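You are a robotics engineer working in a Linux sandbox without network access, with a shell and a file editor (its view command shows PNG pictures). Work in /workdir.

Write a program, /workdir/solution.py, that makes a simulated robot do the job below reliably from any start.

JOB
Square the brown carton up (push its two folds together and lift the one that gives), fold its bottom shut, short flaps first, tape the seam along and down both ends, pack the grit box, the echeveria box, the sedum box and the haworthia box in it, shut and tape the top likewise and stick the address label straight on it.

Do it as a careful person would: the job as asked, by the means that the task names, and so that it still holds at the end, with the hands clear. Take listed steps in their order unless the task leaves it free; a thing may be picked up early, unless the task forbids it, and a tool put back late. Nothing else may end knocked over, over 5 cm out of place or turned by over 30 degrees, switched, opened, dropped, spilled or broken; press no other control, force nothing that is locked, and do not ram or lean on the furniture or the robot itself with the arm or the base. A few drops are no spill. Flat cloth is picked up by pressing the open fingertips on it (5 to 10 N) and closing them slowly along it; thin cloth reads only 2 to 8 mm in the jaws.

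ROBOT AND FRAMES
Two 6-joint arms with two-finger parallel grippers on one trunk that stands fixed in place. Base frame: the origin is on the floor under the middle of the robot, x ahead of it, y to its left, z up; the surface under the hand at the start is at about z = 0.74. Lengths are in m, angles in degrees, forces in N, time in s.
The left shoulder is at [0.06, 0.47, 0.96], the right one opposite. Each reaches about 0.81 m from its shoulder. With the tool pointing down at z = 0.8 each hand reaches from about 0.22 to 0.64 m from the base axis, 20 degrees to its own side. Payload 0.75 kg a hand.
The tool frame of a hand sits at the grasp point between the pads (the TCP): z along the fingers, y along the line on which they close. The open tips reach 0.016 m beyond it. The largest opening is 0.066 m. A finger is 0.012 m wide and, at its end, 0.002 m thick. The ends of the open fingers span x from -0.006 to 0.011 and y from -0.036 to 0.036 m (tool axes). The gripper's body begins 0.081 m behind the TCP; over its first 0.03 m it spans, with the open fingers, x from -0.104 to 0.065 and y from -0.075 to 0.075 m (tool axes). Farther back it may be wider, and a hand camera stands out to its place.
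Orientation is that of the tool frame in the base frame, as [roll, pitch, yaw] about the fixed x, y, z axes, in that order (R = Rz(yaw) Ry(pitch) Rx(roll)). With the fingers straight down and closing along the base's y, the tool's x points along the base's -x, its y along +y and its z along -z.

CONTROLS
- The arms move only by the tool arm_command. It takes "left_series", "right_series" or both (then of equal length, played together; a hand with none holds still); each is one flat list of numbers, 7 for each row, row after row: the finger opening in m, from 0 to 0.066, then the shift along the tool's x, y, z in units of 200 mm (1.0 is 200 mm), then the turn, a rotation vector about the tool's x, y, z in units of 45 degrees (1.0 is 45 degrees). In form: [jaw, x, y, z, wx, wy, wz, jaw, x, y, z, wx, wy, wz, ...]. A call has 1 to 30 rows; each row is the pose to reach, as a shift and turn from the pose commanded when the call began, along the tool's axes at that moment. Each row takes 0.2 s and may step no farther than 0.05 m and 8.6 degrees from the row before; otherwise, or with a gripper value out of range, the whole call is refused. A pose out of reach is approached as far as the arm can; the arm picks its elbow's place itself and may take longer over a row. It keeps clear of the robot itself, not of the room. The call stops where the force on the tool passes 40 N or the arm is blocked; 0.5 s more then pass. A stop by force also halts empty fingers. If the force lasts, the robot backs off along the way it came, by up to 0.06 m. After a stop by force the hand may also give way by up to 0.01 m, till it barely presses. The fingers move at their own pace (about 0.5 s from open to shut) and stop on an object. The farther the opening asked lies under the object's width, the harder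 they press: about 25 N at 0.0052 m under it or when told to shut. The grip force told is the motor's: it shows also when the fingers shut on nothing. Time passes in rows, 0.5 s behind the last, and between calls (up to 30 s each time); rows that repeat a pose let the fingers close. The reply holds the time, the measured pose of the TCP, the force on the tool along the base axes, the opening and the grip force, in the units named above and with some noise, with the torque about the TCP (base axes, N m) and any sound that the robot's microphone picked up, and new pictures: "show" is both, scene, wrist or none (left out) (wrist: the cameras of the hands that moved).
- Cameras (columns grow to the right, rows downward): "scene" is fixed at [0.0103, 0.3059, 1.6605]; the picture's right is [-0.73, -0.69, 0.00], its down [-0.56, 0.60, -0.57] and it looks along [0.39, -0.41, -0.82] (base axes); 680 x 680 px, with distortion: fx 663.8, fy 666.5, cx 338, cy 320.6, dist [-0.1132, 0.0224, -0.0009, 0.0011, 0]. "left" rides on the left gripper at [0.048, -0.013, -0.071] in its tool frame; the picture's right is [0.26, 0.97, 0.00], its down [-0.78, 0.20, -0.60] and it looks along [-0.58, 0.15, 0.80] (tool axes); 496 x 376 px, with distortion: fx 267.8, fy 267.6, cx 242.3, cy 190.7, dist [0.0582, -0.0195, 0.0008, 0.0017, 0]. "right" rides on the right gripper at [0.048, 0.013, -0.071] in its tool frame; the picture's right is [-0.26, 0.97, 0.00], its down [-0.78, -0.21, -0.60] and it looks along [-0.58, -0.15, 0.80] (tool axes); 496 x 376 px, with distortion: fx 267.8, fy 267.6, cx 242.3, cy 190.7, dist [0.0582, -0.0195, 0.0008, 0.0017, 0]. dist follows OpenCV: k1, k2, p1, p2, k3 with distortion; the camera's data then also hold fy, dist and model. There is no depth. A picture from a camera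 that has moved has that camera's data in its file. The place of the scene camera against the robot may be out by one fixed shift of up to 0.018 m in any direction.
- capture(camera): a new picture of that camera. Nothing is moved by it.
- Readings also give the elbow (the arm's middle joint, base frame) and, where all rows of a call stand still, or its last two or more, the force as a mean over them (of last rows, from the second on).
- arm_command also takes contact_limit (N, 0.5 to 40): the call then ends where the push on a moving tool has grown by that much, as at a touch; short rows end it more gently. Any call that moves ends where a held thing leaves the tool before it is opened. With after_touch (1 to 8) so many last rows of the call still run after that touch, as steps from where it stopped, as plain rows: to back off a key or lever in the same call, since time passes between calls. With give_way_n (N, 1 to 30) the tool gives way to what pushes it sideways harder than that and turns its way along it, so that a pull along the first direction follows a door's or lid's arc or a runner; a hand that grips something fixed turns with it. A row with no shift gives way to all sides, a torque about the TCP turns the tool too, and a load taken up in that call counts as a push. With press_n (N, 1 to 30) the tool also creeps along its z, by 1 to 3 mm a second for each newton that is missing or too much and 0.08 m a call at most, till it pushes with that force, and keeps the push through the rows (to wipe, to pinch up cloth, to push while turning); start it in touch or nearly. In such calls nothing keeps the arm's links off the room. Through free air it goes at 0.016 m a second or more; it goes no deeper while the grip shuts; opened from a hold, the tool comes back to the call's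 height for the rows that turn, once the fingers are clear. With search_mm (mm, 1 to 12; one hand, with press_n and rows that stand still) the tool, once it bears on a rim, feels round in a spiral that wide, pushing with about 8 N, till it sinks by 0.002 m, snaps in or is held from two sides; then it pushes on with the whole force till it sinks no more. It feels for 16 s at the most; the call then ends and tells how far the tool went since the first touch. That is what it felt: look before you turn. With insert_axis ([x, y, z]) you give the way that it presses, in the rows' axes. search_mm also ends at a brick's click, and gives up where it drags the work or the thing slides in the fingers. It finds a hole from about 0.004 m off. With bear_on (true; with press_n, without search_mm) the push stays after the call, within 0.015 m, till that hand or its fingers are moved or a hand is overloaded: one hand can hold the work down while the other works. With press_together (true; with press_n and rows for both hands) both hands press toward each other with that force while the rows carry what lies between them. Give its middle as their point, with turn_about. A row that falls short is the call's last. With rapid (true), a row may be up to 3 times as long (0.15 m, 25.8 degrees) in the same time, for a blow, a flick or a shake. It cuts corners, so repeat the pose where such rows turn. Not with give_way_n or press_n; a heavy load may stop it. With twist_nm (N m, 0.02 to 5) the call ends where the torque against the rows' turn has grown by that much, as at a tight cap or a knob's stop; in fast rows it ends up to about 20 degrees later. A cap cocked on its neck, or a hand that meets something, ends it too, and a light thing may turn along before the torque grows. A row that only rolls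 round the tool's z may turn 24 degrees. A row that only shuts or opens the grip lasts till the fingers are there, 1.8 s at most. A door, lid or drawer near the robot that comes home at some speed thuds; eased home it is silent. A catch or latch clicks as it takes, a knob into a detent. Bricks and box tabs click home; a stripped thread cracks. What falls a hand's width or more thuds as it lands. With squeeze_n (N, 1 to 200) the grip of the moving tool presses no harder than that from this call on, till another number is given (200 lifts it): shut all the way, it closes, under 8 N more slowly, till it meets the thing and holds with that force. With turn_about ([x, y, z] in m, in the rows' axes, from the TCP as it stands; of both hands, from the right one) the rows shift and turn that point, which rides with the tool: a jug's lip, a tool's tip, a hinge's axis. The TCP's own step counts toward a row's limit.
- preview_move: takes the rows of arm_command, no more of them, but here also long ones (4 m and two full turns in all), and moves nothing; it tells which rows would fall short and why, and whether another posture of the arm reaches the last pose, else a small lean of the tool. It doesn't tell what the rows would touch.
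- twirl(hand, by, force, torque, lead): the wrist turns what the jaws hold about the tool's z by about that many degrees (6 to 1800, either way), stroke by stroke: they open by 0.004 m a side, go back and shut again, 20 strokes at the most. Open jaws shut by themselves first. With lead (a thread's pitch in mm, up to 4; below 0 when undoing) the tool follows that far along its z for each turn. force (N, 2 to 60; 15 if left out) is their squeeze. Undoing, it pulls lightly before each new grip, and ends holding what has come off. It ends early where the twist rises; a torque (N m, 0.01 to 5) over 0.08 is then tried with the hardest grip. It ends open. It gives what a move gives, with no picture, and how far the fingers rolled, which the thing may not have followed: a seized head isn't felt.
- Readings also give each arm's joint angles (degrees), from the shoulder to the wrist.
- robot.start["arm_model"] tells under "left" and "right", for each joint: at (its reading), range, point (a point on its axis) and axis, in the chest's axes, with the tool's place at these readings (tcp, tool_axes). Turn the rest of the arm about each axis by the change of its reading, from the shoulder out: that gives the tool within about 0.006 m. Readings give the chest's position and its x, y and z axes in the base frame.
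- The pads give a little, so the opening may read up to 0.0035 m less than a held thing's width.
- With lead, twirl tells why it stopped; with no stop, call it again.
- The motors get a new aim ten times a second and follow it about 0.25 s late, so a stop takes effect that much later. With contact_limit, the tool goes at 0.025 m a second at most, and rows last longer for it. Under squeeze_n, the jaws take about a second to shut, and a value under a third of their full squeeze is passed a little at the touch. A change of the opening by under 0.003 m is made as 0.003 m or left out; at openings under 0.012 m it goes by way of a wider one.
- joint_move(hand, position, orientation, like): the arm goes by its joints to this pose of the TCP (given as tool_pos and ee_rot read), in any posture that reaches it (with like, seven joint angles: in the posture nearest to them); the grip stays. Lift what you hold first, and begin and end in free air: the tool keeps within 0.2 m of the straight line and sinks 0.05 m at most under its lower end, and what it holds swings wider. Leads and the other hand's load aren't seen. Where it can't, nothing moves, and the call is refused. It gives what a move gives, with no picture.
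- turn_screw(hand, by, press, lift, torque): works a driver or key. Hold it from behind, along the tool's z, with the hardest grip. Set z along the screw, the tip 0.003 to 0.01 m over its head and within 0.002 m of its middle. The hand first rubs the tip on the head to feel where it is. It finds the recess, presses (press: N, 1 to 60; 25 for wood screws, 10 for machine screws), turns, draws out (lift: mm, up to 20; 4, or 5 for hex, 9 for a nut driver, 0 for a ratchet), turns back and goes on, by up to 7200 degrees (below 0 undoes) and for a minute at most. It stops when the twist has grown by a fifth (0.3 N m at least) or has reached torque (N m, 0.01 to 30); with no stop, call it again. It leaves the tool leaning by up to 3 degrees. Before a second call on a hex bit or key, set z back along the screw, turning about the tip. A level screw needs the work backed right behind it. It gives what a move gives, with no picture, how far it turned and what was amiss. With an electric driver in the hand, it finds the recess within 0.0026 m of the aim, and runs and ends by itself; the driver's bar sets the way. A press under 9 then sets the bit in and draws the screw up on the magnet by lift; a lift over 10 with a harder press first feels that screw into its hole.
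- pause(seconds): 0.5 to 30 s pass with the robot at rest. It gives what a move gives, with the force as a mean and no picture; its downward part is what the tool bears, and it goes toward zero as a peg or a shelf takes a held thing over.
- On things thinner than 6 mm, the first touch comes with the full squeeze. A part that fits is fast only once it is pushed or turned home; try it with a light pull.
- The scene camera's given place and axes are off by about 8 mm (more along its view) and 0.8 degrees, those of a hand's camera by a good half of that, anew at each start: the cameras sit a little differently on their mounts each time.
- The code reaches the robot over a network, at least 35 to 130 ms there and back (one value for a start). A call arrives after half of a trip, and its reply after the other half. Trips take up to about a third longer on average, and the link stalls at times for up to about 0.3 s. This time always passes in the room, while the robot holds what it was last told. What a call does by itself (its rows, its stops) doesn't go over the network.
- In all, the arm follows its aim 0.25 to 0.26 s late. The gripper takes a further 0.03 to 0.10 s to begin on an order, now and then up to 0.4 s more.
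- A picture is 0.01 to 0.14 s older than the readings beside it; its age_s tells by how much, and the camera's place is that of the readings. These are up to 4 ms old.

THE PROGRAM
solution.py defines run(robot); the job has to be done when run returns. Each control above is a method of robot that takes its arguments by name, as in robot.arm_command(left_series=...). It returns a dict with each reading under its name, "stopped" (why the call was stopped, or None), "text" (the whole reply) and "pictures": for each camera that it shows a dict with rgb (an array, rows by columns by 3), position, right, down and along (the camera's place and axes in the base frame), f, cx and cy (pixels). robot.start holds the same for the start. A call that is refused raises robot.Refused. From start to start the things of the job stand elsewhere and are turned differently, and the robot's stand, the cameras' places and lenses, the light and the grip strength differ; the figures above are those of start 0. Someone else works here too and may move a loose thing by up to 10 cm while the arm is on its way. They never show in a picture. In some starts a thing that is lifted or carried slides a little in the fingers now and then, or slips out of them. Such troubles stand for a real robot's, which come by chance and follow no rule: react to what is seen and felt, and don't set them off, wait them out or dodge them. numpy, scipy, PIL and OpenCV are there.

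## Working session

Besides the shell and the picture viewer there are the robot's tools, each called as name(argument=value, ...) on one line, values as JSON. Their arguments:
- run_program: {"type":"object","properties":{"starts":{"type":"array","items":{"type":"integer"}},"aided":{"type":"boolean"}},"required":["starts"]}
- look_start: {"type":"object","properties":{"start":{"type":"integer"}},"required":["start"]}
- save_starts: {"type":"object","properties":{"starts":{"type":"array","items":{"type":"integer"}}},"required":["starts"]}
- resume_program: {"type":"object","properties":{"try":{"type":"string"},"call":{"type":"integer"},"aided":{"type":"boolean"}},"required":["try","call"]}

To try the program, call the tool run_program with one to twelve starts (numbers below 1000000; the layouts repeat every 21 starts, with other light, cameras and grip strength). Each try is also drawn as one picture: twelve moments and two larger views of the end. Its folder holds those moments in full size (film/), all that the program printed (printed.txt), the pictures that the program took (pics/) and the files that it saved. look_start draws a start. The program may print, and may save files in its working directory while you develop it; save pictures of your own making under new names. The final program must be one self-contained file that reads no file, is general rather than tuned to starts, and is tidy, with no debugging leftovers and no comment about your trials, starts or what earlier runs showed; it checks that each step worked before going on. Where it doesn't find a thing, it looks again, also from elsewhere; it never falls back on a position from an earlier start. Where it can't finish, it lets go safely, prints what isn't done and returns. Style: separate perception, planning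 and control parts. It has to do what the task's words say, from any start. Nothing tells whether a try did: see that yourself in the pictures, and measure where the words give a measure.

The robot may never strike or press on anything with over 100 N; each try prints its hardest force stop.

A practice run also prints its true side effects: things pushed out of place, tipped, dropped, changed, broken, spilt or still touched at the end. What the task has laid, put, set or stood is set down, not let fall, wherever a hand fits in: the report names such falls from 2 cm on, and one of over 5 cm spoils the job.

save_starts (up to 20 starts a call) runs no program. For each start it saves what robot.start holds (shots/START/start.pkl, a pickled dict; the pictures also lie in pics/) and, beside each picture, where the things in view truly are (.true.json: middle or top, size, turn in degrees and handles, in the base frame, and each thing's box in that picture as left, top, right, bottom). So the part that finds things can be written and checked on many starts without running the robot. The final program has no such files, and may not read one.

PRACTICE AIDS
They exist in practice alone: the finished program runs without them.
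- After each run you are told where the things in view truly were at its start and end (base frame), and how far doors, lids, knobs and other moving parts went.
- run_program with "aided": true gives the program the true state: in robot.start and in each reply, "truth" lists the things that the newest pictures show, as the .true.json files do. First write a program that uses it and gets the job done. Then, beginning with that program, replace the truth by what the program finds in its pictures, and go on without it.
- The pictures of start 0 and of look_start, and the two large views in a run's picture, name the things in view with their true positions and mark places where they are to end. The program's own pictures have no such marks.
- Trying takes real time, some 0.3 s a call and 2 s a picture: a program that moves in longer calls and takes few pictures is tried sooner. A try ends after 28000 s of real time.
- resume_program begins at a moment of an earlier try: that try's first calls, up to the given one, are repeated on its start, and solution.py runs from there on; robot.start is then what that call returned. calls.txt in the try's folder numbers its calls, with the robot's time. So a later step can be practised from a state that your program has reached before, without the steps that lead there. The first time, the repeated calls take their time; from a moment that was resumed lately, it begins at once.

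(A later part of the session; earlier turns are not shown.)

```bash
cd /workdir; cat src/2b_things.py; cat src/2c_matching.py; cat tmp/gv.py; cat tmp/e_gun.py
```

```text
# ----------------------------------------------------------------------------
# Perception: the things of the job
# ----------------------------------------------------------------------------

LENGTH, WIDTH, HEIGHT, FLAP, CARD = 0.22, 0.15, 0.096, 0.075, 0.0035
BOX_SIZES = {"grit": vec(0.075, 0.045, 0.032), "echeveria": vec(0.085, 0.05, 0.04),
             "sedum": vec(0.085, 0.05, 0.04), "haworthia": vec(0.085, 0.05, 0.04)}
BOX_COLOURS = {"grit": "white", "echeveria": "green", "sedum": "yellow", "haworthia": "pink"}
FLAT = vec(LENGTH + WIDTH, HEIGHT + 2 * FLAP, 0.009)
FEEDER, LABEL = vec(0.12, 0.118, 0.075), vec(0.07, 0.1, 0)
GUN, ROLLER, GUN_GRIP = vec(0.307, 0.125, 0.058), vec(0.1415, -0.0505, 0), vec(-0.046, -0.017, -0.002)
RING = np.array([(cos(a), sin(a), 0) for a in range(0, 360, 12)])
GUN_ROLL = np.vstack([vec(0.037, 0.0092, z) + 0.054 * RING for z in (-0.023, 0.024)])
GUN_TAPE = [np.vstack([ROLLER + z * UP + 0.0125 * RING for z in (-0.023, 0.024)]),
            np.array([(x, y, z) for x, y in ((0.131, -0.056), (0.085, 0.0335)) for z in (-0.023, 0.024)])]
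GUN_HUB = vec(0.037, 0.0092, 0.024) + 0.0362 * RING
GUN_HANDLE = np.vstack([Block(vec(-0.0853, -0.017, -0.0014), np.eye(3),
                              vec(0.1265, 0.013, 0.03) + 0.006 * axis).corners()
                        for axis in np.eye(3)])
GUN_RESTS = [(np.eye(3), GUN[2] / 2), (ry(-7) @ rx(90), 0.046), (ry(-21) @ rx(-90), 0.049)]
BACKDROP = [Block(vec(0.89, -0.18, 0.86), ry(28), vec(0.2, 0.52, 0.38)),
            Block(vec(1.05, 0, TABLE + 0.6), np.eye(3), vec(0.2, 2, 1.2))]
RIGHT, FAR, LEFT, NEAR = range(4)


def standing_at(pose, size):
    """The block that stands on the table at a pose of x, y and yaw."""
    return Block(vec(pose[0], pose[1], TABLE + size[2] / 2), rz(pose[2]), size)


def pose_of(block):
    return vec(block.centre[0], block.centre[1], block.yaw)


def on_its_side(box):
    return standing_at(pose_of(box), box.size[[0, 2, 1]])


def is_near(a, b, shift, turn):
    return norm(a[:2] - b[:2]) < shift and abs(wrap(a[2] - b[2])) < turn


def feeder_of(label):
    return standing_at((*label.at(0, 0.0335, 0)[:2], label.yaw), FEEDER)


def label_guard(label):
    """The room to leave round the label, which a mere brush would pull off its feeder."""
    return replace(label, size=LABEL + vec(0.03, 0.03, 0.05))


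def resting_gun(pose, rest):
    """The gun in one of its rests: lying on its plate, or on edge on its roller or its roll."""
    return Block(vec(pose[0], pose[1], TABLE + rest[1]), rz(pose[2]) @ rest[0], GUN)


def lies_flat(gun):
    return gun.R[2, 2] > 0.9


def gun_blocks(gun):
    """The gun's handle, nose and roll."""
    parts = [((-0.085, -0.017), 0, (0.137, 0.022)), ((0.09, -0.035), 0, (0.13, 0.055))]
    parts += [((0.037, 0.009), turn, (0.106, 0.03)) for turn in range(0, 180, 30)]
    return [Block(gun.at(*at, 0), gun.R @ rz(turn), vec(*size, GUN[2])) for at, turn, size in parts]


@dataclass(frozen=True)
class Carton:
    """The opened carton: "lying" with a mouth toward the robot, "bottom up" or "upright"."""
    stance: str
    pose: np.ndarray                    # x, y and yaw of its middle
    skew: float = 0.0                   # how far its end walls are from square
    flaps: tuple = (0, 0, 0, 0)         # how far each flap round the mouth leans in
    least: tuple = (-3, -60, -3, -60)   # how little it can, as it is creased
    taped: int = 0                      # how often the gun has been run over these flaps

    @property
    def depth(self):
        return HEIGHT + (0.001 if self.stance == "upright" else FLAP)

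    @cached_property
    def rim(self):
        """The middle of the mouth, with x along the long walls and z out of the mouth."""
        x, y, yaw = self.pose
        if self.stance != "lying":
            return Block(vec(x, y, TABLE + self.depth), rz(yaw), np.zeros(3))
        R = rz(yaw) @ rx(90)
        middle = vec(x, y, TABLE + 0.003 + WIDTH / 2 * cos(self.skew))
        return Block(middle + R[:, 2] * HEIGHT / 2, R, np.zeros(3))

    def with_flaps(self, angles):
        return replace(self, flaps=tuple(angles.get(side, self.flaps[side]) for side in range(4)))

    def plates(self):
        """The walls, the flaps round the mouth, and the floor if there is one."""
        walls, flaps = [], []
        if self.stance == "upright":
            walls.append(standing_at(self.pose, vec(LENGTH, WIDTH, 2 * CARD)))
        for side, lean in enumerate(self.flaps):
            short = side in (RIGHT, LEFT)
            axes = self.rim.R @ rz(90 * side + self.skew * short)
            out = self.rim.R @ rz(90 * side + self.skew * (not short))[:, 0]
            hinge = self.rim.centre + out * (LENGTH if short else WIDTH) / 2
            span = WIDTH if short else LENGTH
            walls.append(Block(hinge - axes[:, 2] * self.depth / 2, axes,
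                               vec(CARD, span + CARD, self.depth)))
            axes = axes @ ry(-lean)
            flaps.append(Block(hinge + axes[:, 2] * FLAP / 2, axes, vec(CARD, span - CARD, FLAP)))
        return walls + flaps
# ----------------------------------------------------------------------------
# Perception: matching shapes to pictures
# ----------------------------------------------------------------------------

# A colour is a stretch in the plane of View.colours, from its pale to its deep end, and a width.
COLOURS = {"table": ((-0.06, -0.13), (-0.11, -0.27), 0.06),
           "card": ((0.06, -0.27), (0.34, -0.5), 0.08),
           "bleached": ((0.0, 0.0), (0.04, -0.3), 0.06),
           "white": ((0.0, 0.0), (0.05, -0.12), 0.05),
           "green": ((-0.17, -0.38), (-0.32, -0.64), 0.06),
           "yellow": ((0.01, -0.4), (0.17, -1.2), 0.085),
           "pink": ((0.13, 0.02), (0.5, -0.03), 0.08),
           "red": ((0.65, -0.08), (1.3, -0.25), 0.22),
           "orange": ((0.33, -0.62), (0.6, -1.05), 0.14)}


def closeness(tints, colour):
    pale, deep, width = COLOURS[colour]
    along = np.float32(deep) - np.float32(pale)
    off = tints - np.float32(pale)
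    off -= np.clip(off @ along / (along @ along), 0, 1)[..., None] * along
    return 1 / (1 + ((off ** 2).sum(-1) / width ** 2) ** 2)


def likeness(view, colour):
    """How well each pixel has the colour, from 0 to 1; NaN where it is hidden.
    Where the light is too much for the camera, a channel may read short and the cast is lost."""
    if colour not in view.maps:
        tints, full = view.colours[..., :2], view.rgb > 249
        image, burnt = closeness(tints, colour), full.any(-1)
        uncast = closeness(tints[burnt] + np.float32(view.cast), colour)
        if colour == "bleached":
            image *= 0
            image[burnt] = uncast * full[burnt][:, 0]
        elif colour == "white":
            image[burnt] = np.maximum(image[burnt], uncast)
            brightness = view.colours[..., 2]
            table = np.median(np.r_[brightness[likeness(view, "table") > 0.5], 5])
            image *= np.clip((brightness - min(table, 5.25)) / 0.2, 0, 1)
        else:
            burnt &= ~full.all(-1)
            red, green, blue = np.float32(full[burnt]).T
            lost = np.c_[red, blue] - (green * (1 - 0.7 * red))[:, None]
            image[burnt] = np.max([trust * closeness(tints[burnt] + short * lost, colour) for short, trust
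                                   in ((0, 1), (0.08, 1), (0.17, 0.9), (0.27, 0.8), (0.38, 0.65))], 0)
            if colour == "table":
                image *= ~full[..., 0]
        view.maps[colour] = image
    return view.maps[colour]


def placed(poses, points):
    """The points of a shape for each pose of x, y and yaw on the table."""
    poses = np.reshape(poses, (-1, 1, 3))
    flat = (poses[..., 0] + 1j * poses[..., 1]
            + np.exp(1j * np.radians(poses[..., 2])) * (points[:, 0] + 1j * points[:, 1]))
    return np.stack([flat.real, flat.imag, np.broadcast_to(TABLE + points[:, 2], flat.shape)], -1)


def seen_mean(samples, unseen=0.0):
    """The mean over the views that show each point, drawn to 0 where few do."""
    total = count = 0
    for values in samples:
        total, count = total + np.nan_to_num(values), count + np.isfinite(values)
    return np.where(count, total / (count + 0.3), unseen)


def colour_share(views, colour, poses, points):
    """For each pose, the share of the points that show in the colour."""
    def share(spots):
        return seen_mean(view.sample(likeness(view, colour), spots) for view in views).mean(-1)

    poses = np.reshape(poses, (-1, 3))
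    return np.concatenate([share(placed(poses[k:k + 10000], points)) for k in range(0, len(poses), 10000)])


def edge_contrast(views, size, poses, reach, wary=0.7):
    """For each pose, how clearly the edges on all four sides of a block show, from 0 to 1.
    Edges that have the table on their inner side count for less, by the share `wary`."""
    half = vec(size[0], size[1], 0) / 2
    rim, out = np.array([(rz(turn) @ vec(1, t, 0) * half, rz(turn)[:, 0] * reach)
                         for turn in (0, 90, 180, 270)
                         for t in np.linspace(-0.8, 0.8, 6)]).transpose(1, 0, 2)
    top = [placed(poses, rim + size[2] * UP + side * out) for side in (-1, 1)]
    foot = [placed(poses, rim + shift) for shift in (reach * UP, out)]

    def contrast(view, inner, outer):
        step = view.sample(view.colours, inner) - view.sample(view.colours, outer)
        step = np.sqrt(step ** 2 @ np.float32([1, 1, 0.6]))
        return step / (step + 0.2) * (1 - wary * view.sample(likeness(view, "table"), inner))

    def contrasts():
        for view in views:
            yield contrast(view, *top)
            if size[2] < 0.05:
                faced = (unit(view.p - foot[1]) * (top[1] - top[0])).sum(-1) > 0.4 * reach
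                yield np.where(faced, contrast(view, *foot), math.nan)

    sides = seen_mean(contrasts(), 0.27).reshape(len(top[0]), 4, -1).mean(-1)
    return np.sqrt(sides + 0.02).mean(-1) ** 2


def silhouette(view, solids):
    """The pixels that convex solids cover, each given by its corners."""
    mask = np.zeros(view.free.shape, np.uint8)
    for corners in solids:
        depth = ((corners - view.p) @ view.R[2] - 0.015)[:, None]
        ahead = depth[:, 0] > 0
        if ahead.any():
            if not ahead.all():
                a, b, da, db = corners[ahead, None], corners[~ahead], depth[ahead, None], depth[~ahead]
                corners = np.vstack([a[:, 0], *(a + (b - a) * da / (da - db))])
            cv2.fillConvexPoly(mask, cv2.convexHull(np.int32(16 * view.project(corners))), 1, shift=4)
    return mask


def total(image, mask):
    return cv2.mean(image, mask)[0] * cv2.countNonZero(mask)


def climb(score, start, steps, halvings=4):
    """The values near `start` with the highest score, by a pattern search."""
    best = np.array(start, float)
    height = score(best)
    for moves in (np.diag(steps) / 2 ** k for k in range(halvings + 1)):
        for _ in range(12):
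            before = best
            for move in moves:
                for trial in (best + move, best - move):
                    if (value := score(trial)) > height:
                        best, height = trial, value
                        break
            if best is before:
                break
            while (value := score(2 * best - before)) > height:
                before, best, height = best, 2 * best - before, value
    return best


def best_of(score, starts, steps):
    return climb(score, max(starts, key=score), steps)


def poses_round(centre, reach, step, yaws):
    offsets = np.arange(-round(reach / step), round(reach / step) + 1) * step
    return grid_points(centre[0] + offsets, centre[1] + offsets, yaws)


def leading(poses, scores, count):
    order = np.argsort(-scores)[:count]
    return poses[order], scores[order]


def peaks(poses, scores, count):
    """The best poses, with their scores, round each of a few places that lie apart."""
    while count and len(poses):
        near = np.linalg.norm(poses[:, :2] - poses[np.argmax(scores), :2], axis=1) < 0.05
        yield leading(poses[near], scores[near], 1000)
        poses, scores, count = poses[~near], scores[~near], count - 1


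def facing(views, point, count=8):
    """The views that show the point from nearest."""
    shown = [view for view in views if np.isfinite(view.sample(view.colours, point[None])).all()]
    return sorted(shown, key=lambda view: norm(view.p - point) / view.K[0, 0])[:count] or views
from vw import *
V = views('089_start5', only=lambda m: 212 < m['n'] < 302 and not m['quick'] or m['n'] < 153 and m['n'] > 100)
V = [v for v in V if v.meta['n'] > 212]
g = resting_gun((0.36, -0.565, -66), GUN_RESTS[2]); ims = []
for v in V:
    if v.meta['n'] in (215, 216, 224, 227, 252, 255):
        c = np.clip(v.project(g.centre).astype(int), (110, 85), (v.rgb.shape[1] - 110, v.rgb.shape[0] - 85)); im, P = canvas(v, 2.4, (c[0] - 110, c[1] - 85, c[0] + 110, c[1] + 85))
        for part, col in ((GUN_ROLL, (0, 255, 255)), (GUN_HANDLE, (255, 255, 255)), (GUN_TAPE[0], (0, 0, 255))): dots(im, P(g.centre + part @ g.R.T), col, 0.8)
        ims.append(im)
sheet(ims, 3)
def trial(robot):
    j = dev_new(robot); arms = j.arms
    flow(j, 0, 1)
    home = j.things["gun"]
    for k, (rest, dyaw, rise) in enumerate([(1, -15, 0.02), (2, 20, 0.02), (1, 30, 0.03), (2, -20, 0.02), (1, 0, 0.025)]):
        gun = j.things["gun"]; room = Room(j.blocks("gun"))
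        place = resting_gun((gun.centre[0] - 0.02, gun.centre[1] - 0.02, gun.yaw + dyaw), GUN_RESTS[rest])
        def way(lean, roll, part):
            grip = Goal(gun.at(-0.04, -0.017, -0.002), aim(gun.yaw, lean, roll), 0.045)
            R = rz(place.yaw) @ turned(part * turn_of(GUN_RESTS[rest][0]))
            end = Goal(place.centre + rise * UP + R @ vec(-0.04, -0.017, -0.002), R @ gun.R.T @ grip.R, 0.0)
            return [grip.shifted(0.06 * UP), grip, grip.shifted(0.06 * UP, jaw=0.0), end.shifted(0.05 * UP), end]
        ways = [way(l, r, p) for p in (0.85, 0.75, 0.65) for l in (30, 20, 40, 10) for r in (180, 0)]
        w = next((w for w in ways if merit("right", w, room) > 0), None)
        if w is None: log('no way', k); continue
        j.arrive({"right": w}); arms.move(right=w[1], speed=0.08); arms.grip("right", 0.0, rows=5)
        arms.move(right=w[2:], speed=0.06); j.let_go("right", w[-1].shifted(-0.05 * w[-1].R[:, 2] + 0.01 * UP), w[-1].shifted(-0.05 * w[-1].R[:, 2] + 0.08 * UP))
        j.park(); j.gun_home = home; log('== TEST', k, rest)
        flow(j, 5, 6)
        j.park()
```

```bash
cd /workdir; sed -n 1,420p src/5_job.py
```

```text
# ----------------------------------------------------------------------------
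# The job
# ----------------------------------------------------------------------------

def check(condition, trouble):
    if not condition:
        raise Failure(trouble)


class Worker:
    """Moving about, looking, and keeping track of the things."""

    def __init__(self, robot):
        self.arms = Arms(robot, Calibration())
        self.scene = Scene()

    @property
    def things(self):
        return self.scene.things

    @property
    def carton(self):
        return self.scene.carton

    @property
    def rim(self):
        return self.scene.carton.rim

    def set_flaps(self, angles):
        self.scene.carton = self.carton.with_flaps(angles)

    def blocks(self, *without):
        unknown = [] if self.scene.table else [Block(vec(0.5, 0, 0.78), np.eye(3), vec(0.6, 1.6, 0.08))]
        guard = [label_guard(self.things["label"])] if "label" in self.things.keys() - without else []
        return BACKDROP + unknown + guard + self.scene.blocks(*without)

    def room(self, hand):
        return Room(self.blocks(), self.arms.spheres(OTHER[hand]))

    def idle(self, hands=HANDS):
        """Those of the hands that neither hold nor press on anything."""
        return [hand for hand in hands
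                if not self.arms.load[hand].weight and not self.arms.goal(hand).push.any()]

    def reach(self, hand, way, *without, shoo=False):
        """Bring the hand to the start of the way, in the posture that follows it best.
        With `shoo`, the other hand makes room for it."""
        q = posture_for(hand, way)
        check(q is not None, f"the {hand} arm cannot follow its way from {np.round(way[0].p, 2)}")
        if way[0].jaw != self.arms.goal(hand).jaw:
            self.arms.grip(hand, way[0].jaw, rows=1)
        other = self.arms.spheres(OTHER[hand])
        if shoo and Room([], other).gap(*self.arms.spheres(hand, q), table=False) < 0.02:
            self.park(OTHER[hand])
        self.arms.travel(hand, q, self.blocks(*without))

    def park(self, *hands):
        for hand in self.idle(hands or HANDS):
            if np.abs(self.arms.state[hand].q - PARKED[hand]).max() > 5:
                self.arms.travel(hand, PARKED[hand], self.blocks())

    def view_from(self, hand, goal):
        """The hand's view from a pose, in a list that is empty where there is no such pose."""
        if goal is None:
            return []
        self.reach(hand, [goal], shoo=True)
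        return [self.arms.view(hand)]

    def look_at(self, target, aside=0):
        """Views of a place from the idle hands and from the scene camera."""
        views = []
        for hand in self.idle():
            room = Room(self.blocks()) if self.idle([OTHER[hand]]) else self.room(hand)
            views += self.view_from(hand, best_viewpoint(hand, target, aside, room))
        return views + [self.arms.view("scene")]

    def overview(self, turn=0):
        """Views of the whole table."""
        views = []
        for hand, x, y, azimuth, dip, distance in OVERVIEWS:
            self.park(OTHER[hand])
            goal = viewpoint(vec(x, y, TABLE), azimuth + turn, dip, distance)
            if self.idle([hand]) and merit(hand, [goal], self.room(hand)) > 0:
                views += self.view_from(hand, goal)
        self.park()
        return views + [self.arms.view("scene")]

    def survey(self):
        """Calibrate the arms and the cameras, and find everything."""
        arms, scene, views, wide = self.arms, self.scene, [], []
        self.park()
        for hand in HANDS:
            for q in SURVEY[hand]:
                arms.travel(hand, vec(*q), self.blocks())
                views.append(arms.view(hand))
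                wide.append(arms.view("scene"))
            self.park(hand)
        views += [max(wide, key=lambda view: view.free.mean())] + self.overview()
        check(arms.calibration.solve(views), "the pictures share too few features to calibrate by")
        arms.calibration.balance(views)
        for hand in HANDS:
            arms.rest_here(hand)
        scene.table = find_table(views)
        for name in ("flat", "gun", "label", *reversed(BOX_SIZES)):
            if not scene.find(name, views):
                self.search(name)

    def search(self, name):
        """Look for a thing round its last place, and then all over the table."""
        if name in self.things:
            views = self.look_at(self.things[name].centre)
            if self.scene.find(name, self.scene.uncluttered(views), 0.13):
                return
        for turn in (0, 25, -25):
            if self.scene.find(name, self.scene.uncluttered(self.overview(turn))):
                return
        raise Failure(f"the {name} cannot be found")

    def see_carton(self, *others):
        """Find the carton as it is thought to be, or in one of the other states."""
        for aside in (0, 30, -30):
            views = self.look_at(vec(*self.carton.pose[:2], TABLE + 0.1), aside)
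            cover = self.scene.cover(views)
            carton, sureness = max((find_carton(cover, carton) for carton in (self.carton, *others)),
                                   key=lambda found: cover.score(found[0].plates()))
            if sureness > 1:
                self.scene.carton = carton
                for name in self.scene.update(views):
                    with suppress(Failure):
                        self.search(name)
                return views
        raise Failure("the carton cannot be found")

    def arrive(self, ways):
        """Bring the hands to the starts of their ways, with an idle one out of the way."""
        for hand in HANDS:
            if hand not in ways:
                self.park(hand)
        for k, (hand, way) in enumerate(ways.items()):
            self.reach(hand, way, shoo=k == 0)

    def shows_at(self, name, views):
        """The thing as the views show it at its known place; None if they do not."""
        seen, sureness = self.scene.refit(name, self.scene.uncluttered(views))
        stayed = is_near(pose_of(seen), pose_of(self.things[name]), 0.012, 5 if name == "flat" else 10)
        return seen if sureness > 1 and stayed else None

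    def approach(self, name, **ways):
        """Bring the hands to their ways' starts and look at the thing from there.
        False if the thing is no longer where the ways were planned for."""
        self.arrive(ways)
        planned, cameras = self.things[name], (*HANDS, "scene") if name == "flat" else ways
        if seen := self.shows_at(name, map(self.arms.view, cameras)):
            self.things[name] = planned if name == "flat" else seen
            return True
        self.search(name)
        if not is_near(pose_of(self.things[name]), pose_of(planned), 0.008, 3 if name == "flat" else 6):
            return False
        self.arrive(ways)
        return True

    def holds(self, hand, width):
        return width - 0.006 < self.arms.opening(hand) < min(width + 0.012, OPEN - 0.004)

    def let_go(self, hand, *way, jaw=OPEN):
        self.arms.grip(hand, jaw)
        self.arms.load[hand] = Load()
        self.arms.end_trail(hand)
        self.arms.move(**{hand: [replace(goal, jaw=jaw) for goal in way]}, speed=0.1)
        self.arms.end_trail(hand)


class BoxSteps(Worker):
    """Putting boxes aside and packing them."""
    held_box = None         # the hand, the name and the grasp
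    drawn = ()              # the names of the boxes that have been drawn out of nooks

    def boxes(self):
        return [name for name in BOX_SIZES if name in self.things]

    def surround(self, hand, name, grasp):
        """Bring the open fingers down round the box; False if it is no longer there."""
        arms = self.arms
        for last in (False, True):
            if not self.approach(name, **{hand: grasp.way(self.things[name])}):
                break
            way = grasp.way(self.things[name])
            arms.move(**{hand: way}, speed=0.08)
            if arms.lag(hand)[2] > -0.012 and (last or self.shows_at(name, [arms.view(hand)])):
                return True
            arms.move(**{hand: way[0]}, speed=0.08)
        return False

    def take_box(self, hand, name, grasp):
        """Lift the box; False if it was not where it had been, or did not stay in the fingers."""
        if not self.surround(hand, name, grasp):
            return False
        arms, box = self.arms, self.things[name]
        opening = arms.grip(hand, 0.0, BOX_SQUEEZE, 6)
        if opening > box.size[1] - 0.008:
            held = grasp.held(box.size)
            arms.load[hand] = Load(1.2, held.centre, outline=held.lattice())
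            self.held_box = hand, name, grasp
            arms.end_trail(hand)
            arms.move(**{hand: grasp.lift(box)}, speed=0.08)
            arms.end_trail(hand)
            if self.holds(hand, box.size[1]):
                return True
        elif abs(opening - box.size[2]) < 0.004:
            self.things[name] = on_its_side(box)
        self.held_box = None
        self.let_go(hand, grasp.way(box)[0])
        self.search(name)
        return False

    def put_box(self, way, jaw=OPEN, anyhow=False):
        """Set the held box down at the way's end, or `anyhow` where it meets something on the way.
        False if it was lost before."""
        hand, name, _ = self.held_box
        arms, way, width = self.arms, [replace(goal, jaw=0.0) for goal in way], self.things[name].size[1]
        self.reach(hand, way, name)
        if self.holds(hand, width):
            arms.move(**{hand: way[:-1]}, speed=0.1)
            if anyhow:
                arms.lower(hand, way[-1], 10)
            else:
                arms.move(**{hand: way[-1].shifted(-0.002 * UP)}, speed=0.05)
                check(arms.lag(hand)[2] > -0.015, f"the {name} box does not go down to its place")
        else:
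            way = way[:1] * 2
        held, self.held_box = self.holds(hand, width), None
        self.let_go(hand, *way[-2::-1], jaw=jaw)
        return held

    def put_box_back(self):
        if self.held_box:
            _, name, grasp = self.held_box
            self.put_box(grasp.way(self.things[name]), anyhow=True)

    def draw_out(self, name):
        """Draw a box out of its nook; False if no hand can."""
        plan = best_drawing(self.things[name], self.scene.table, Room(self.blocks(name)))
        if plan is not None and self.approach(name, **{plan[0]: plan[1]}):
            hand, way, self.things[name] = plan
            for part, speed in ((slice(2), 0.08), (slice(2, 6), 0.025), (slice(6, 7), 0.08)):
                self.arms.move(**{hand: way[part]}, speed=speed)
            self.search(name)
        return plan is not None

    def transfer(self, name, spots):
        """Take a box to the best of the rated spots, or first out of its nook; False if no hand can."""
        room = Room(self.blocks(name))
        if self.drawn.count(name) < 4 and handiness(self.things[name], room) < 0.1 and self.draw_out(name):
            self.drawn += (name,)
            return True
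        plan = best_transfer(self.things[name], spots, room)
        if plan is not None and self.take_box(plan[0], name, plan[1]):
            if self.put_box(plan[1].settled().way(plan[2])):
                self.things[name] = plan[2]
            else:
                self.search(name)
        return plan is not None

    def put_one_aside(self, area, fussy=False):
        """Take one box out of the area; if `fussy`, also from where it will be hard to take
        once the carton stands open. False if none is there."""
        later = Carton("upright", pose_of(WORK_PLACE), 0, SPREAD_FLAPS).plates()
        fixed = Room(self.blocks("flat", "carton", *BOX_SIZES) + later)
        for name in self.boxes():
            box = self.things[name]
            if clash(area, [box], 0.005) or fussy and handiness(box, fixed) < 0.3:
                for barred in (self.blocks(name, "flat") + area + later, self.blocks(name) + [box]):
                    if self.transfer(name, spare_spots(box, self.scene.table, Room(barred))):
                        return True
        return False

    def make_way(self, box):
        """Look at the boxes anew, and put aside the one nearest to this place; False if no hand can."""
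        for other in self.boxes():
            self.search(other)
        barred = Room(self.blocks() + [replace(box, size=box.size + 0.1)])
        nearest = sorted(self.boxes(), key=lambda other: norm(self.things[other].centre - box.centre))
        return any(self.transfer(other, spare_spots(self.things[other], self.scene.table, barred))
                   for other in nearest)

    def clear(self, area):
        for _ in range(6):
            if not clash(area, [self.things[name] for name in self.boxes()], 0.005):
                return
            self.put_one_aside(area)
        raise Failure("a box stays in the way")

    def hand_over(self, name):
        """Bring a box to where the right hand can pack it, or a step nearer to that."""
        box, others, table = self.things[name], self.blocks(name), self.scene.table
        spots = handover_spots(box.size, table, Room(others))
        if not spots:
            self.see_carton()
            check(self.make_way(standing_at(HANDOVER_PLACE, box.size)), "there is no room beside the carton")
        elif not self.transfer(name, spots):
            check(self.transfer(name, spare_spots(box, table, Room(others + [box])))
                  or self.make_way(box), f"no hand can take the {name} box")

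    def pack(self, name):
        for _ in range(6):
            box, others = self.things[name], self.blocks(name)
            grasps = rated_grasps("right", box, PACKING_GRASPS, Room(others))
            if not grasps:
                self.hand_over(name)
            elif self.take_box("right", name, grasps[0][1]):
                way = packing_way(self.rim, list(BOX_SIZES).index(name), grasps[0][1].held(box.size))
                if self.is_packed(name, self.put_box(way, box.size[1] + 0.008)):
                    del self.things[name]
                    return
        raise Failure(f"the {name} box could not be packed")

    def is_packed(self, name, set_down):
        """Whether the box shows in the carton, or was set down there and shows nowhere else."""
        above = viewpoint(self.rim.at(0, 0, -0.05), self.rim.yaw + 90, 82, 0.28, 24)
        if (box_share(self.arms.view("right"), name, self.rim) > 0.42
                or box_share(*self.view_from("right", above), name, self.rim) > 0.42):
            return True
        try:
            self.search(name)
        except Failure:
            check(set_down, f"the {name} box is lost")
            return True
        return False


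class CartonSteps(BoxSteps):
    """Squaring, folding and turning the carton."""
    base = None             # where its lower wall lay when it opened

    def begin(self, **ways):
        """Bring the hands to the starts of their ways, and see that the carton has stayed."""
        self.arrive(ways)
        planned = self.carton.pose
        cover = self.scene.cover([self.arms.view(name) for name in (*ways, "scene")])
        seen, sureness = find_carton(cover, self.carton, rigid=True)
        if sureness < 1 or not is_near(seen.pose, planned, 0.012, 5):
            self.see_carton()
            check(is_near(self.carton.pose, planned, 0.008, 4), "the carton has moved")
            self.arrive(ways)

    def place_flat(self):
        """Clear the table's middle and draw the flat carton there."""
        effort = 0.02
        for k in range(16):
            flat = self.things["flat"]
            place = squaring_place(flat, gun_blocks(self.things["gun"]) + [feeder_of(self.things["label"])],
                                   [self.things[name] for name in self.boxes()], effort)
            if place is None:
                break
            area = squaring_lane(lower_wall(place)) + slide_track(flat, place) + WORK_AREA
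            if self.put_one_aside(area, fussy=place is flat and k < 12):
                continue
            if place is flat:
                return
            ways = sliding_ways(flat, place, Room(self.blocks("flat")))
            if self.approach("flat", **ways):
                for part, speed in ((slice(2), 0.1), (slice(2, 6), 0.03), (slice(6, 7), 0.1)):
                    self.arms.move(**{hand: way[part] for hand, way in ways.items()}, speed=speed, spin=12)
                self.things["flat"], effort = place, 2 * effort
                self.search("flat")
        raise Failure("there is no room to square the carton")

    def open_flat(self, jaw, force):
        """Push the folds together and lift the right one, if it gives."""
        arms = self.arms
        self.place_flat()
        base = lower_wall(self.things["flat"])
        legs = pushing_legs(base, jaw)
        whole = legs + [lifting_leg(base, jaw, (20, 55, 90)), dict(right=overbending_ways(base)[0])]
        if not self.approach("flat", **{hand: goals_of(whole, hand) for hand in HANDS}):
            return
        arms.perform(legs)
        tips = [(arms.pose(hand).tip - base.centre) @ base.R for hand in HANDS]
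        base = self.base = replace(base, centre=base.at((tips[0][0] + tips[1][0] - WIDTH) / 2, 0, 0))
        span = norm(tips[1] - tips[0])
        if span > FLAT[0] - 0.008:
            arms.move(**lifting_leg(base, jaw, (5, 6, 6.5, 7, 12, 20, 28), force))
        if 0.006 < span - norm(arms.pose("right").tip - arms.pose("left").tip) < 0.035:
            del self.things["flat"]
            self.raise_fold(base, 34)
        else:
            arms.move(left=fold_stop(base, 0, jaw), right=fold_pusher(base, 0.27, 0.012, 0), speed=0.03)
            arms.move(right=[fold_pusher(base, 0.285, z, 0) for z in (0.012, 0.09)], speed=0.06)
            arms.move(left=leaving_stop(arms.goal("left"), base), speed=0.08)
            self.search("flat")

    def raise_fold(self, base, start):
        """Begins with the hands at the folds and the carton open to the angle `start`."""
        arms, (bend, off) = self.arms, overbending_ways(base)
        self.scene.carton = Carton("lying", pose_of(base))
        angles = [start] + [angle for angle in (40, 48, 55, 60, 70, 78, 84, 90, 93) if angle > start]
        arms.move(**lifting_leg(base, arms.goal("left").jaw, angles))
        arms.move(left=leaving_stop(arms.goal("left"), base), speed=0.05)
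        self.park("left")
        arms.move(right=bend, speed=0.03)
        arms.pause(12)
        arms.move(right=off, speed=0.04)
        arms.end_trail("right")
        self.see_carton()

    def reopen(self):
        """Raise the fold of a carton that has sagged back."""
        seen = standing_at(self.carton.pose, np.zeros(3))
        seen = replace(seen, centre=seen.at(WIDTH / 2 * sin(self.carton.skew), 0, 0))
        back = np.clip((self.base.centre - seen.centre) @ seen.R[:, 0], 0, 0.12)
        base, start = replace(seen, centre=seen.at(back, 0, 0)), min(84 + self.carton.skew, 75)
        self.clear(squaring_lane(seen))
        legs = catching_legs(seen, base, start)
        whole = legs + [lifting_leg(base, 0.0037, (start, 90)), dict(right=overbending_ways(base)[0])]
        self.begin(**{hand: goals_of(whole, hand) for hand in HANDS})
        self.arms.perform(legs)
        self.raise_fold(base, start)

    def square(self):
        for jaw, force in ((0.0037, 15), (0.003, 20), (0.0045, 20), (0.0037, 22)):
```

```bash
cd /workdir; sed -n 420,800p src/5_job.py
```

```text
        for jaw, force in ((0.0037, 15), (0.003, 20), (0.0045, 20), (0.0037, 22)):
            if self.carton is None:
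                self.open_flat(jaw, force)
        check(self.carton, "the flat carton does not open")
        if self.carton.skew < -7:
            self.reopen()
        check(abs(self.carton.skew) < 10, "the carton is not square")

    def stand(self):
        if self.carton.stance != "lying":
            return
        self.clear(WORK_AREA)
        arms, lying = self.arms, self.carton
        enter, carry, leave = standing_ways(self.rim, WORK_PLACE)
        self.begin(right=enter + carry + leave)
        arms.move(right=enter[1:], speed=0.08)
        check(arms.grip("right", 0.0) > 0.001, "the fingers have missed the carton's wall")
        arms.move(right=carry[:-1], speed=0.08, spin=25)
        arms.move(right=carry[-1], speed=0.03)
        self.scene.carton = Carton("bottom up", pose_of(WORK_PLACE), lying.skew)
        self.let_go("right", *leave, jaw=0.03)
        self.see_carton(lying)
        check(self.carton.stance != "lying", "the carton does not stand")

    def centre_carton(self, plan=None):
        """Slide the standing carton back to the work place, if it has left that
        or the ways that `plan` gives for its rim are out of reach."""
        place = pose_of(WORK_PLACE)
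        if is_near(self.carton.pose, place, 0.022, 8) and (plan is None or are_in_reach(plan(self.rim))):
            return
        self.clear(WORK_AREA)
        ways = {hand: shifting_way(hand, self.carton.pose, place, Room(self.blocks("carton")))
                for hand in HANDS}
        self.begin(**ways)
        self.arms.move(**ways, speed=0.04, spin=15)
        self.scene.carton = replace(self.carton, pose=place)
        self.see_carton()
        check(is_near(self.carton.pose, place, 0.025, 10), "the carton is not at the work place")

    def fold_short_flaps(self):
        if max(self.carton.flaps[FAR], self.carton.flaps[NEAR]) > 30:
            return
        self.centre_carton(short_flap_ways)
        arms, ways = self.arms, short_flap_ways(self.rim)
        self.begin(**ways)
        arms.move(**{hand: ways[hand][1] for hand in HANDS})
        arms.move(**{hand: ways[hand][2:-3] for hand in HANDS}, speed=0.06)
        arms.pause(10)
        arms.move(**{hand: ways[hand][-3:] for hand in HANDS}, speed=0.06)
        unfolded = self.carton
        self.scene.carton = replace(unfolded.with_flaps({RIGHT: 75, LEFT: 75}), least=(55, -60, 55, -60))
        cover = self.scene.cover(self.see_carton())
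        if max(cover.upright_share(self.carton, side) for side in (RIGHT, LEFT)) > 0.5:
            self.scene.carton = replace(unfolded, pose=self.carton.pose)
            raise Failure("a short flap still stands up")

    def fold_far_flap(self):
        """Ends with the left hand holding that flap over the short ones."""
        arms, rim, start = self.arms, self.rim, self.carton.flaps[FAR]
        enter = [flap_pinch(rim, start, 0.05, back) for back in (0.07, 0)]
        fold = [flap_pinch(rim, angle, 0.0) for angle in np.linspace(start, 39, 5)]
        further = [flap_pinch(rim, angle, 0.0) for angle in (52, 65)]
        wedge = wedge_way(rim)[:3 if max(start, self.carton.flaps[NEAR]) < 30 else 1]
        self.begin(left=enter + fold + further, right=wedge)
        arms.move(left=enter, speed=0.06)
        arms.move(right=wedge, speed=0.06)
        check(arms.grip("left", 0.0) > 0.001, "the fingers have missed the far flap")
        arms.move(left=fold, speed=0.04, spin=20)
        arms.move(right=wedge[::-1], speed=0.08)
        arms.move(left=further, speed=0.04, spin=20)
        self.set_flaps({FAR: 65})

    def fold_near_flap(self):
        """Ends with the right hand holding that flap down, and the left one free."""
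        arms, rim, pinch = self.arms, self.rim, self.arms.goal("left")
        braced = not self.idle(["left"])
        near = near_flap_way(rim, min(self.carton.flaps[NEAR], 55), braced)
        self.reach("right", near, shoo=True)
        arms.move(right=near[1])
        if braced:
            arms.move(right=near[2:-1], left=[against(pinch, goal) for goal in near[2:-1]], speed=0.05)
            arms.move(left=flap_pinch(rim, 42, 0.0), spin=20)
            self.let_go("left", flap_pinch(rim, 42, 0.02, 0.07), jaw=0.02)
        else:
            arms.move(right=near[2:-1], speed=0.05)
        self.set_flaps({FAR: 40, NEAR: 90})
        return near[-1]

    def fold_long_flaps(self):
        """Ends with the left hand holding both flaps down."""
        arms = self.arms
        self.centre_carton(taping_ways)
        if min(self.carton.flaps[FAR], self.carton.flaps[NEAR]) < 30:
            self.fold_far_flap()
        away, press = self.fold_near_flap(), seam_press_way(self.rim)
        self.reach("left", press + steady_way(self.rim), shoo=True)
        arms.move(left=press, speed=0.08)
        arms.move(right=away)
        self.set_flaps(dict.fromkeys(range(4), 90))
        views = self.look_at(self.rim.at(0, 0, -0.03))
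        flaps = find_carton(self.scene.cover(views), self.carton, rigid=self.carton.taped > 0)[0].flaps
        check(abs(arms.lag("left")[2]) < 0.012 and min(flaps[FAR], flaps[NEAR]) > 70,
              "the flaps do not lie flat")
        seen, sureness = find_carton(self.scene.cover(views + [arms.view("left")]), self.carton, rigid=True)
        self.scene.carton = replace(seen if sureness > 1 else self.carton, least=(45,) * 4)

    def turn_over(self):
        if self.carton.stance != "bottom up":
            return
        self.centre_carton()
        self.clear(WORK_AREA)
        ways, before = turning_ways(self.rim, WORK_PLACE), self.carton
        self.begin(**{hand: [goal for way in ways.values() for goal in way[hand]] for hand in HANDS})
        for name, way in ways.items():
            self.arms.move(**way, speed=0.025 if name in ("clamp", "down") else 0.07, spin=30)
        self.scene.carton = Carton("upright", pose_of(WORK_PLACE))
        views = self.see_carton()
        if tape_share(views, self.rim, -1, np.linspace(0.065, 0.085, 4)) == 0:
            self.scene.carton = replace(before, pose=self.carton.pose)
            raise Failure("the carton has not turned over")

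    def spread_flaps(self):
        self.centre_carton(spreading_ways)
        arms, ways = self.arms, spreading_ways(self.rim)
        self.begin(**ways)
        arms.move(**{hand: ways[hand][1] for hand in HANDS}, speed=0.08)
        arms.lead(6, **{hand: ways[hand][2:-2] for hand in HANDS})
        arms.pause(5)
        arms.move(**{hand: ways[hand][-2:] for hand in HANDS}, speed=0.06)
        self.scene.carton = replace(self.carton, flaps=SPREAD_FLAPS)
        self.see_carton()
        check(is_near(self.carton.pose, pose_of(WORK_PLACE), 0.045, 15), "the carton has slid round")
        check(self.carton.flaps[FAR] < -13 and self.carton.flaps[NEAR] < -25, "a long flap still stands up")


class SealingSteps(CartonSteps):
    """Taping and labelling."""
    held_gun = None         # in the tool's axes
    gun_home = None

    def take_gun(self):
        arms = self.arms
        for _ in range(4):
            if self.approach("gun", right=gun_lift(gun_grip(self.things["gun"]))[::-1]):
                up = gun_lift(gun_grip(self.things["gun"]))
                arms.move(right=up[::-1], speed=0.08)
                arms.grip("right", 0.0, rows=5)
                if self.holds("right", 0.022):
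                    break
                self.let_go("right", *up[1:], jaw=0.045)
                self.search("gun")
        else:
            raise Failure("the fingers do not get hold of the tape gun")
        self.gun_home = self.gun_home or self.things["gun"]
        self.hold_gun(gripped_gun())
        arms.end_trail("right")
        arms.move(right=[replace(goal, jaw=0.0) for goal in up], speed=0.04)

    def hold_gun(self, held):
        self.held_gun = held
        outline = np.vstack([block.lattice(0.07) for block in gun_blocks(held)])
        self.arms.load["right"] = Load(GUN_WEIGHT, held.at(*GUN_CENTRE), held.at(*ROLLER), outline)

    def check_gun(self):
        if not self.holds("right", 0.022):
            self.held_gun, self.arms.load["right"] = None, Load()
            raise Failure("the tape gun has left the hand")

    def see_held_gun(self):
        """Hold the gun up beside the carton and see how it sits in the fingers."""
        self.check_gun()
        self.arms.glide("right", gun_goal(self.held_gun, self.rim, *TAPING["bring"][0]), self.blocks("gun"))
        self.check_gun()
        views = [self.arms.view(name) for name in ("left", "scene")]
        held, sureness = find_held_gun(views, self.arms.pose("right"), gripped_gun())
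        if sureness > 1:
            self.hold_gun(held)

    def roll(self, lane, stretch, speed=0.04):
        self.arms.move(right=gun_way(self.held_gun, lane, *TAPING[stretch]), speed=speed, spin=20)
        self.check_gun()

    def roll_and_feel(self, lane, stretch):
        """Roll, and return the lane as it lies by the face that the roller has come to press on."""
        self.roll(lane, stretch)
        goal, moved = self.arms.goal("right"), 0.0
        along = unit(goal.push)
        for _ in range(3):
            step = np.clip(moved - self.arms.lag("right") @ along, -0.015, 0.02) - moved
            if abs(step) < 0.002:
                break
            moved += step
            self.arms.move(right=replace(goal, p=goal.p + moved * along), speed=0.03)
        self.check_roller()
        return replace(lane, centre=lane.centre + moved * along)

    def put_gun_back(self):
        if self.held_gun is None:
            return
        self.check_gun()
        arms, up = self.arms, gun_lift(replace(gun_grip(self.gun_home), jaw=0.0))
        for goal in (gun_goal(self.held_gun, self.rim, *TAPING["bring"][0]), up[-1]):
            arms.glide("right", goal, self.blocks("gun"))
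        arms.move(right=up[:0:-1], speed=0.06)
        arms.lower("right", up[0].shifted(0.002 * UP))
        self.check_gun()
        self.let_go("right", *up[1:], jaw=0.045)
        self.things["gun"], self.gun_home, self.held_gun = self.gun_home, None, None

    def fetch_gun(self):
        """Tip a gun that has left the hand back onto its plate, and slide it home."""
        if self.gun_home is None:
            return
        arms = self.arms
        for last in (False, False, False, True):
            self.search("gun")
            gun, room = self.things["gun"], Room(self.blocks("gun"))
            ways = homing_ways(gun, self.gun_home) if lies_flat(gun) else tipping_ways(gun)
            way = next((way for way in ways if merit("right", way, room) > 0.3), None)
            if last or way is None or lies_flat(gun) and is_near(pose_of(gun), pose_of(self.gun_home), 0.03, 15):
                break
            self.arrive({"right": way})
            arms.move(right=way[1], speed=0.08)
            arms.grip("right", 0.0, rows=5)
            arms.move(right=[replace(goal, jaw=0.0) for goal in way[2:-1]], speed=0.04, spin=20)
            self.let_go("right", way[-1], jaw=way[-1].jaw)
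        check(lies_flat(gun), "the tape gun stands on edge")
        self.gun_home = None

    def check_roller(self):
        check(norm(self.arms.lag("right")) < 0.013, "the gun's roller has left its way")

    def roll_tape(self):
        """Begins with the left hand holding the flaps down."""
        arms, rim = self.arms, self.rim
        pressed, steady = arms.goal("left"), steady_way(rim)
        self.roll(rim, "bring", 0.12)
        lane = self.roll_and_feel(rim, "start")
        lane = self.roll_and_feel(lane, "climb")
        self.roll(lane, "first half")
        self.check_roller()
        arms.move(left=[pressed.shifted(0.02 * UP), pressed.shifted(rim.way(-0.02, 0.06, 0.03), jaw=0.0)]
                  + steady, speed=0.08)
        arms.leave_by("left", 0.04 * UP)
        lane = self.roll_and_feel(lane, "second half")
        for deeper in (0, 0.005):
            arms.heard = ""
            self.roll(replace(lane, centre=lane.at(deeper, 0, 0)), "descend", 0.025)
            if "rip" in arms.heard:
                break
        arms.heard = ""
        self.roll(lane, "cut")
        if "snap" not in arms.heard:
            self.roll(lane, "cut deeper")
        self.scene.carton = replace(self.carton, taped=self.carton.taped + 1)
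        self.roll(lane, "leave", 0.1)
        arms.move(left=steady[::-1], speed=0.08)
        arms.trail.clear()

    def bare_stretch(self):
        """Look where tape is missing; None if nowhere."""
        views = self.see_carton()
        views += self.view_from("right", end_viewpoint(self.rim, self.room("right")))
        for end, where in ((0, "along the seam"), (-1, "down the left end"), (1, "down the right end")):
            share = tape_share(views, self.rim, end)
            if share is not None and share <= 0.7:
                return where
        return None

    def seal(self):
        if self.carton.taped and not self.bare_stretch():
            return
        self.fetch_gun()
        self.fold_long_flaps()
        check(are_in_reach(taping_ways(self.rim)), "the carton has slid out of the gun's reach")
        self.take_gun()
        self.see_held_gun()
        try:
            self.roll_tape()
        except Failure:
            self.arms.leave_by("right", 0.08 * UP)
            raise
        self.put_gun_back()
        if where := self.bare_stretch():
            check(self.carton.taped > 2, f"the tape does not run {where}")
            print(f"Not done: the tape does not seem to run {where}.")

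    def take_label(self):
        """Peel the label off; returns the ways to go on by."""
        arms, room = self.arms, Room(self.blocks("label", "feeder", "carton"))
        self.park("right")
        self.search("label")
        self.park("right")
        ways = max((label_ways(self.things["label"], self.rim, roll, twist)
                    for twist in (0, -10, -20, -30, -40) for roll in (-90, 90)),
                   key=lambda ways: min(merit("left", sum(ways.values(), []), room), 0.5))
        self.reach("left", sum(ways.values(), []))
        arms.move(left=ways["enter"], speed=0.06)
        arms.grip("left", 0.0, rows=5)
        arms.move(left=ways["peel"], speed=0.04)
        return ways

    def stick_label(self):
        self.centre_carton()
        arms, ways, rim = self.arms, self.take_label(), self.rim
        arms.move(left=ways["bring"], speed=0.08)
        arms.move(left=ways["lay"], speed=0.03)
        self.reach("right", [label_press(rim, 0.03, 0.03, rise=0.06), label_press(rim, -0.04, 0.03)])
        arms.move(right=[label_press(rim, 0.03, 0.03, rise=0.01), label_press(rim, 0.03, 0.03)], speed=0.05)
        arms.move(left=ways["leave"], speed=0.03)
        arms.end_trail("left")
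        arms.move(right=[label_press(rim, x, 0.03, rise=rise) for x, rise in
                         ((0.03, 0.012), (0, 0.012), (0, 0), (0, 0.012), (-0.038, 0.012), (-0.038, 0),
                          (-0.038, 0.06))], speed=0.05)
        views, rim = self.see_carton(), self.rim
        label, sureness = find_label(views, poses_round(rim.at(0, LABEL_SIDE, 0), 0.04, 0.005,
                                                        rim.yaw - 90 + np.arange(-30, 31, 5)),
                                     rim.centre[2] + CARD - TABLE)
        check(sureness > 1, "the label is not on the carton")
        if abs(wrap(label.yaw - rim.yaw, 180)) < 80:
            print("The label sits askew.")


class Job(SealingSteps):
    """The steps in their order, each tried again where it fails."""

    def steps(self):
        return [("find the things", self.survey),
                ("square the carton up", self.square),
                ("stand it bottom up", self.stand),
                ("fold the short bottom flaps", self.fold_short_flaps),
                ("shut and tape the bottom", self.seal),
                ("see the tape gun home", self.fetch_gun),
                ("turn the carton over", self.turn_over),
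                ("spread the top flaps", self.spread_flaps),
                *((f"pack the {name} box", partial(self.pack, name)) for name in BOX_SIZES),
                ("see where the carton stands", self.see_carton),
                ("fold the short top flaps", self.fold_short_flaps),
                ("shut and tape the top", self.seal),
                ("stick the label on", self.stick_label),
                ("see the tape gun home", self.fetch_gun),
                ("take the hands away", self.park)]

    def withdraw(self):
        """Back out of whatever the hands are at, and put back what they hold."""
        for action in (self.arms.retrace, self.put_box_back, self.put_gun_back, self.park):
            try:
                action()
            except Exception as failure:
                print(f"While backing out, {failure}.")

    def review(self):
        """See how things stand after a failure, with empty hands."""
        self.put_box_back()
        self.put_gun_back()
        if self.carton:
            stood = Carton("bottom up", pose_of(WORK_PLACE), self.carton.skew)
            self.see_carton(*[stood] * (self.carton.stance == "lying"))
        elif "flat" in self.things:
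            self.search("flat")

    def attempt(self, what, step, tries=6):
        for k in range(tries):
            self.arms.trail.clear()
            try:
                if k:
                    self.review()
                step()
                return True
            except Exception as failure:
                print(f"Could not {what}: {failure}.")
                self.withdraw()
        return False


def run(robot):
    job = Job(robot)
    steps = job.steps()
    while steps and job.attempt(*steps[0]):
        del steps[0]
    print("Not done: " + "; ".join(what for what, _ in steps) + "." if steps else "The job is done.")
```

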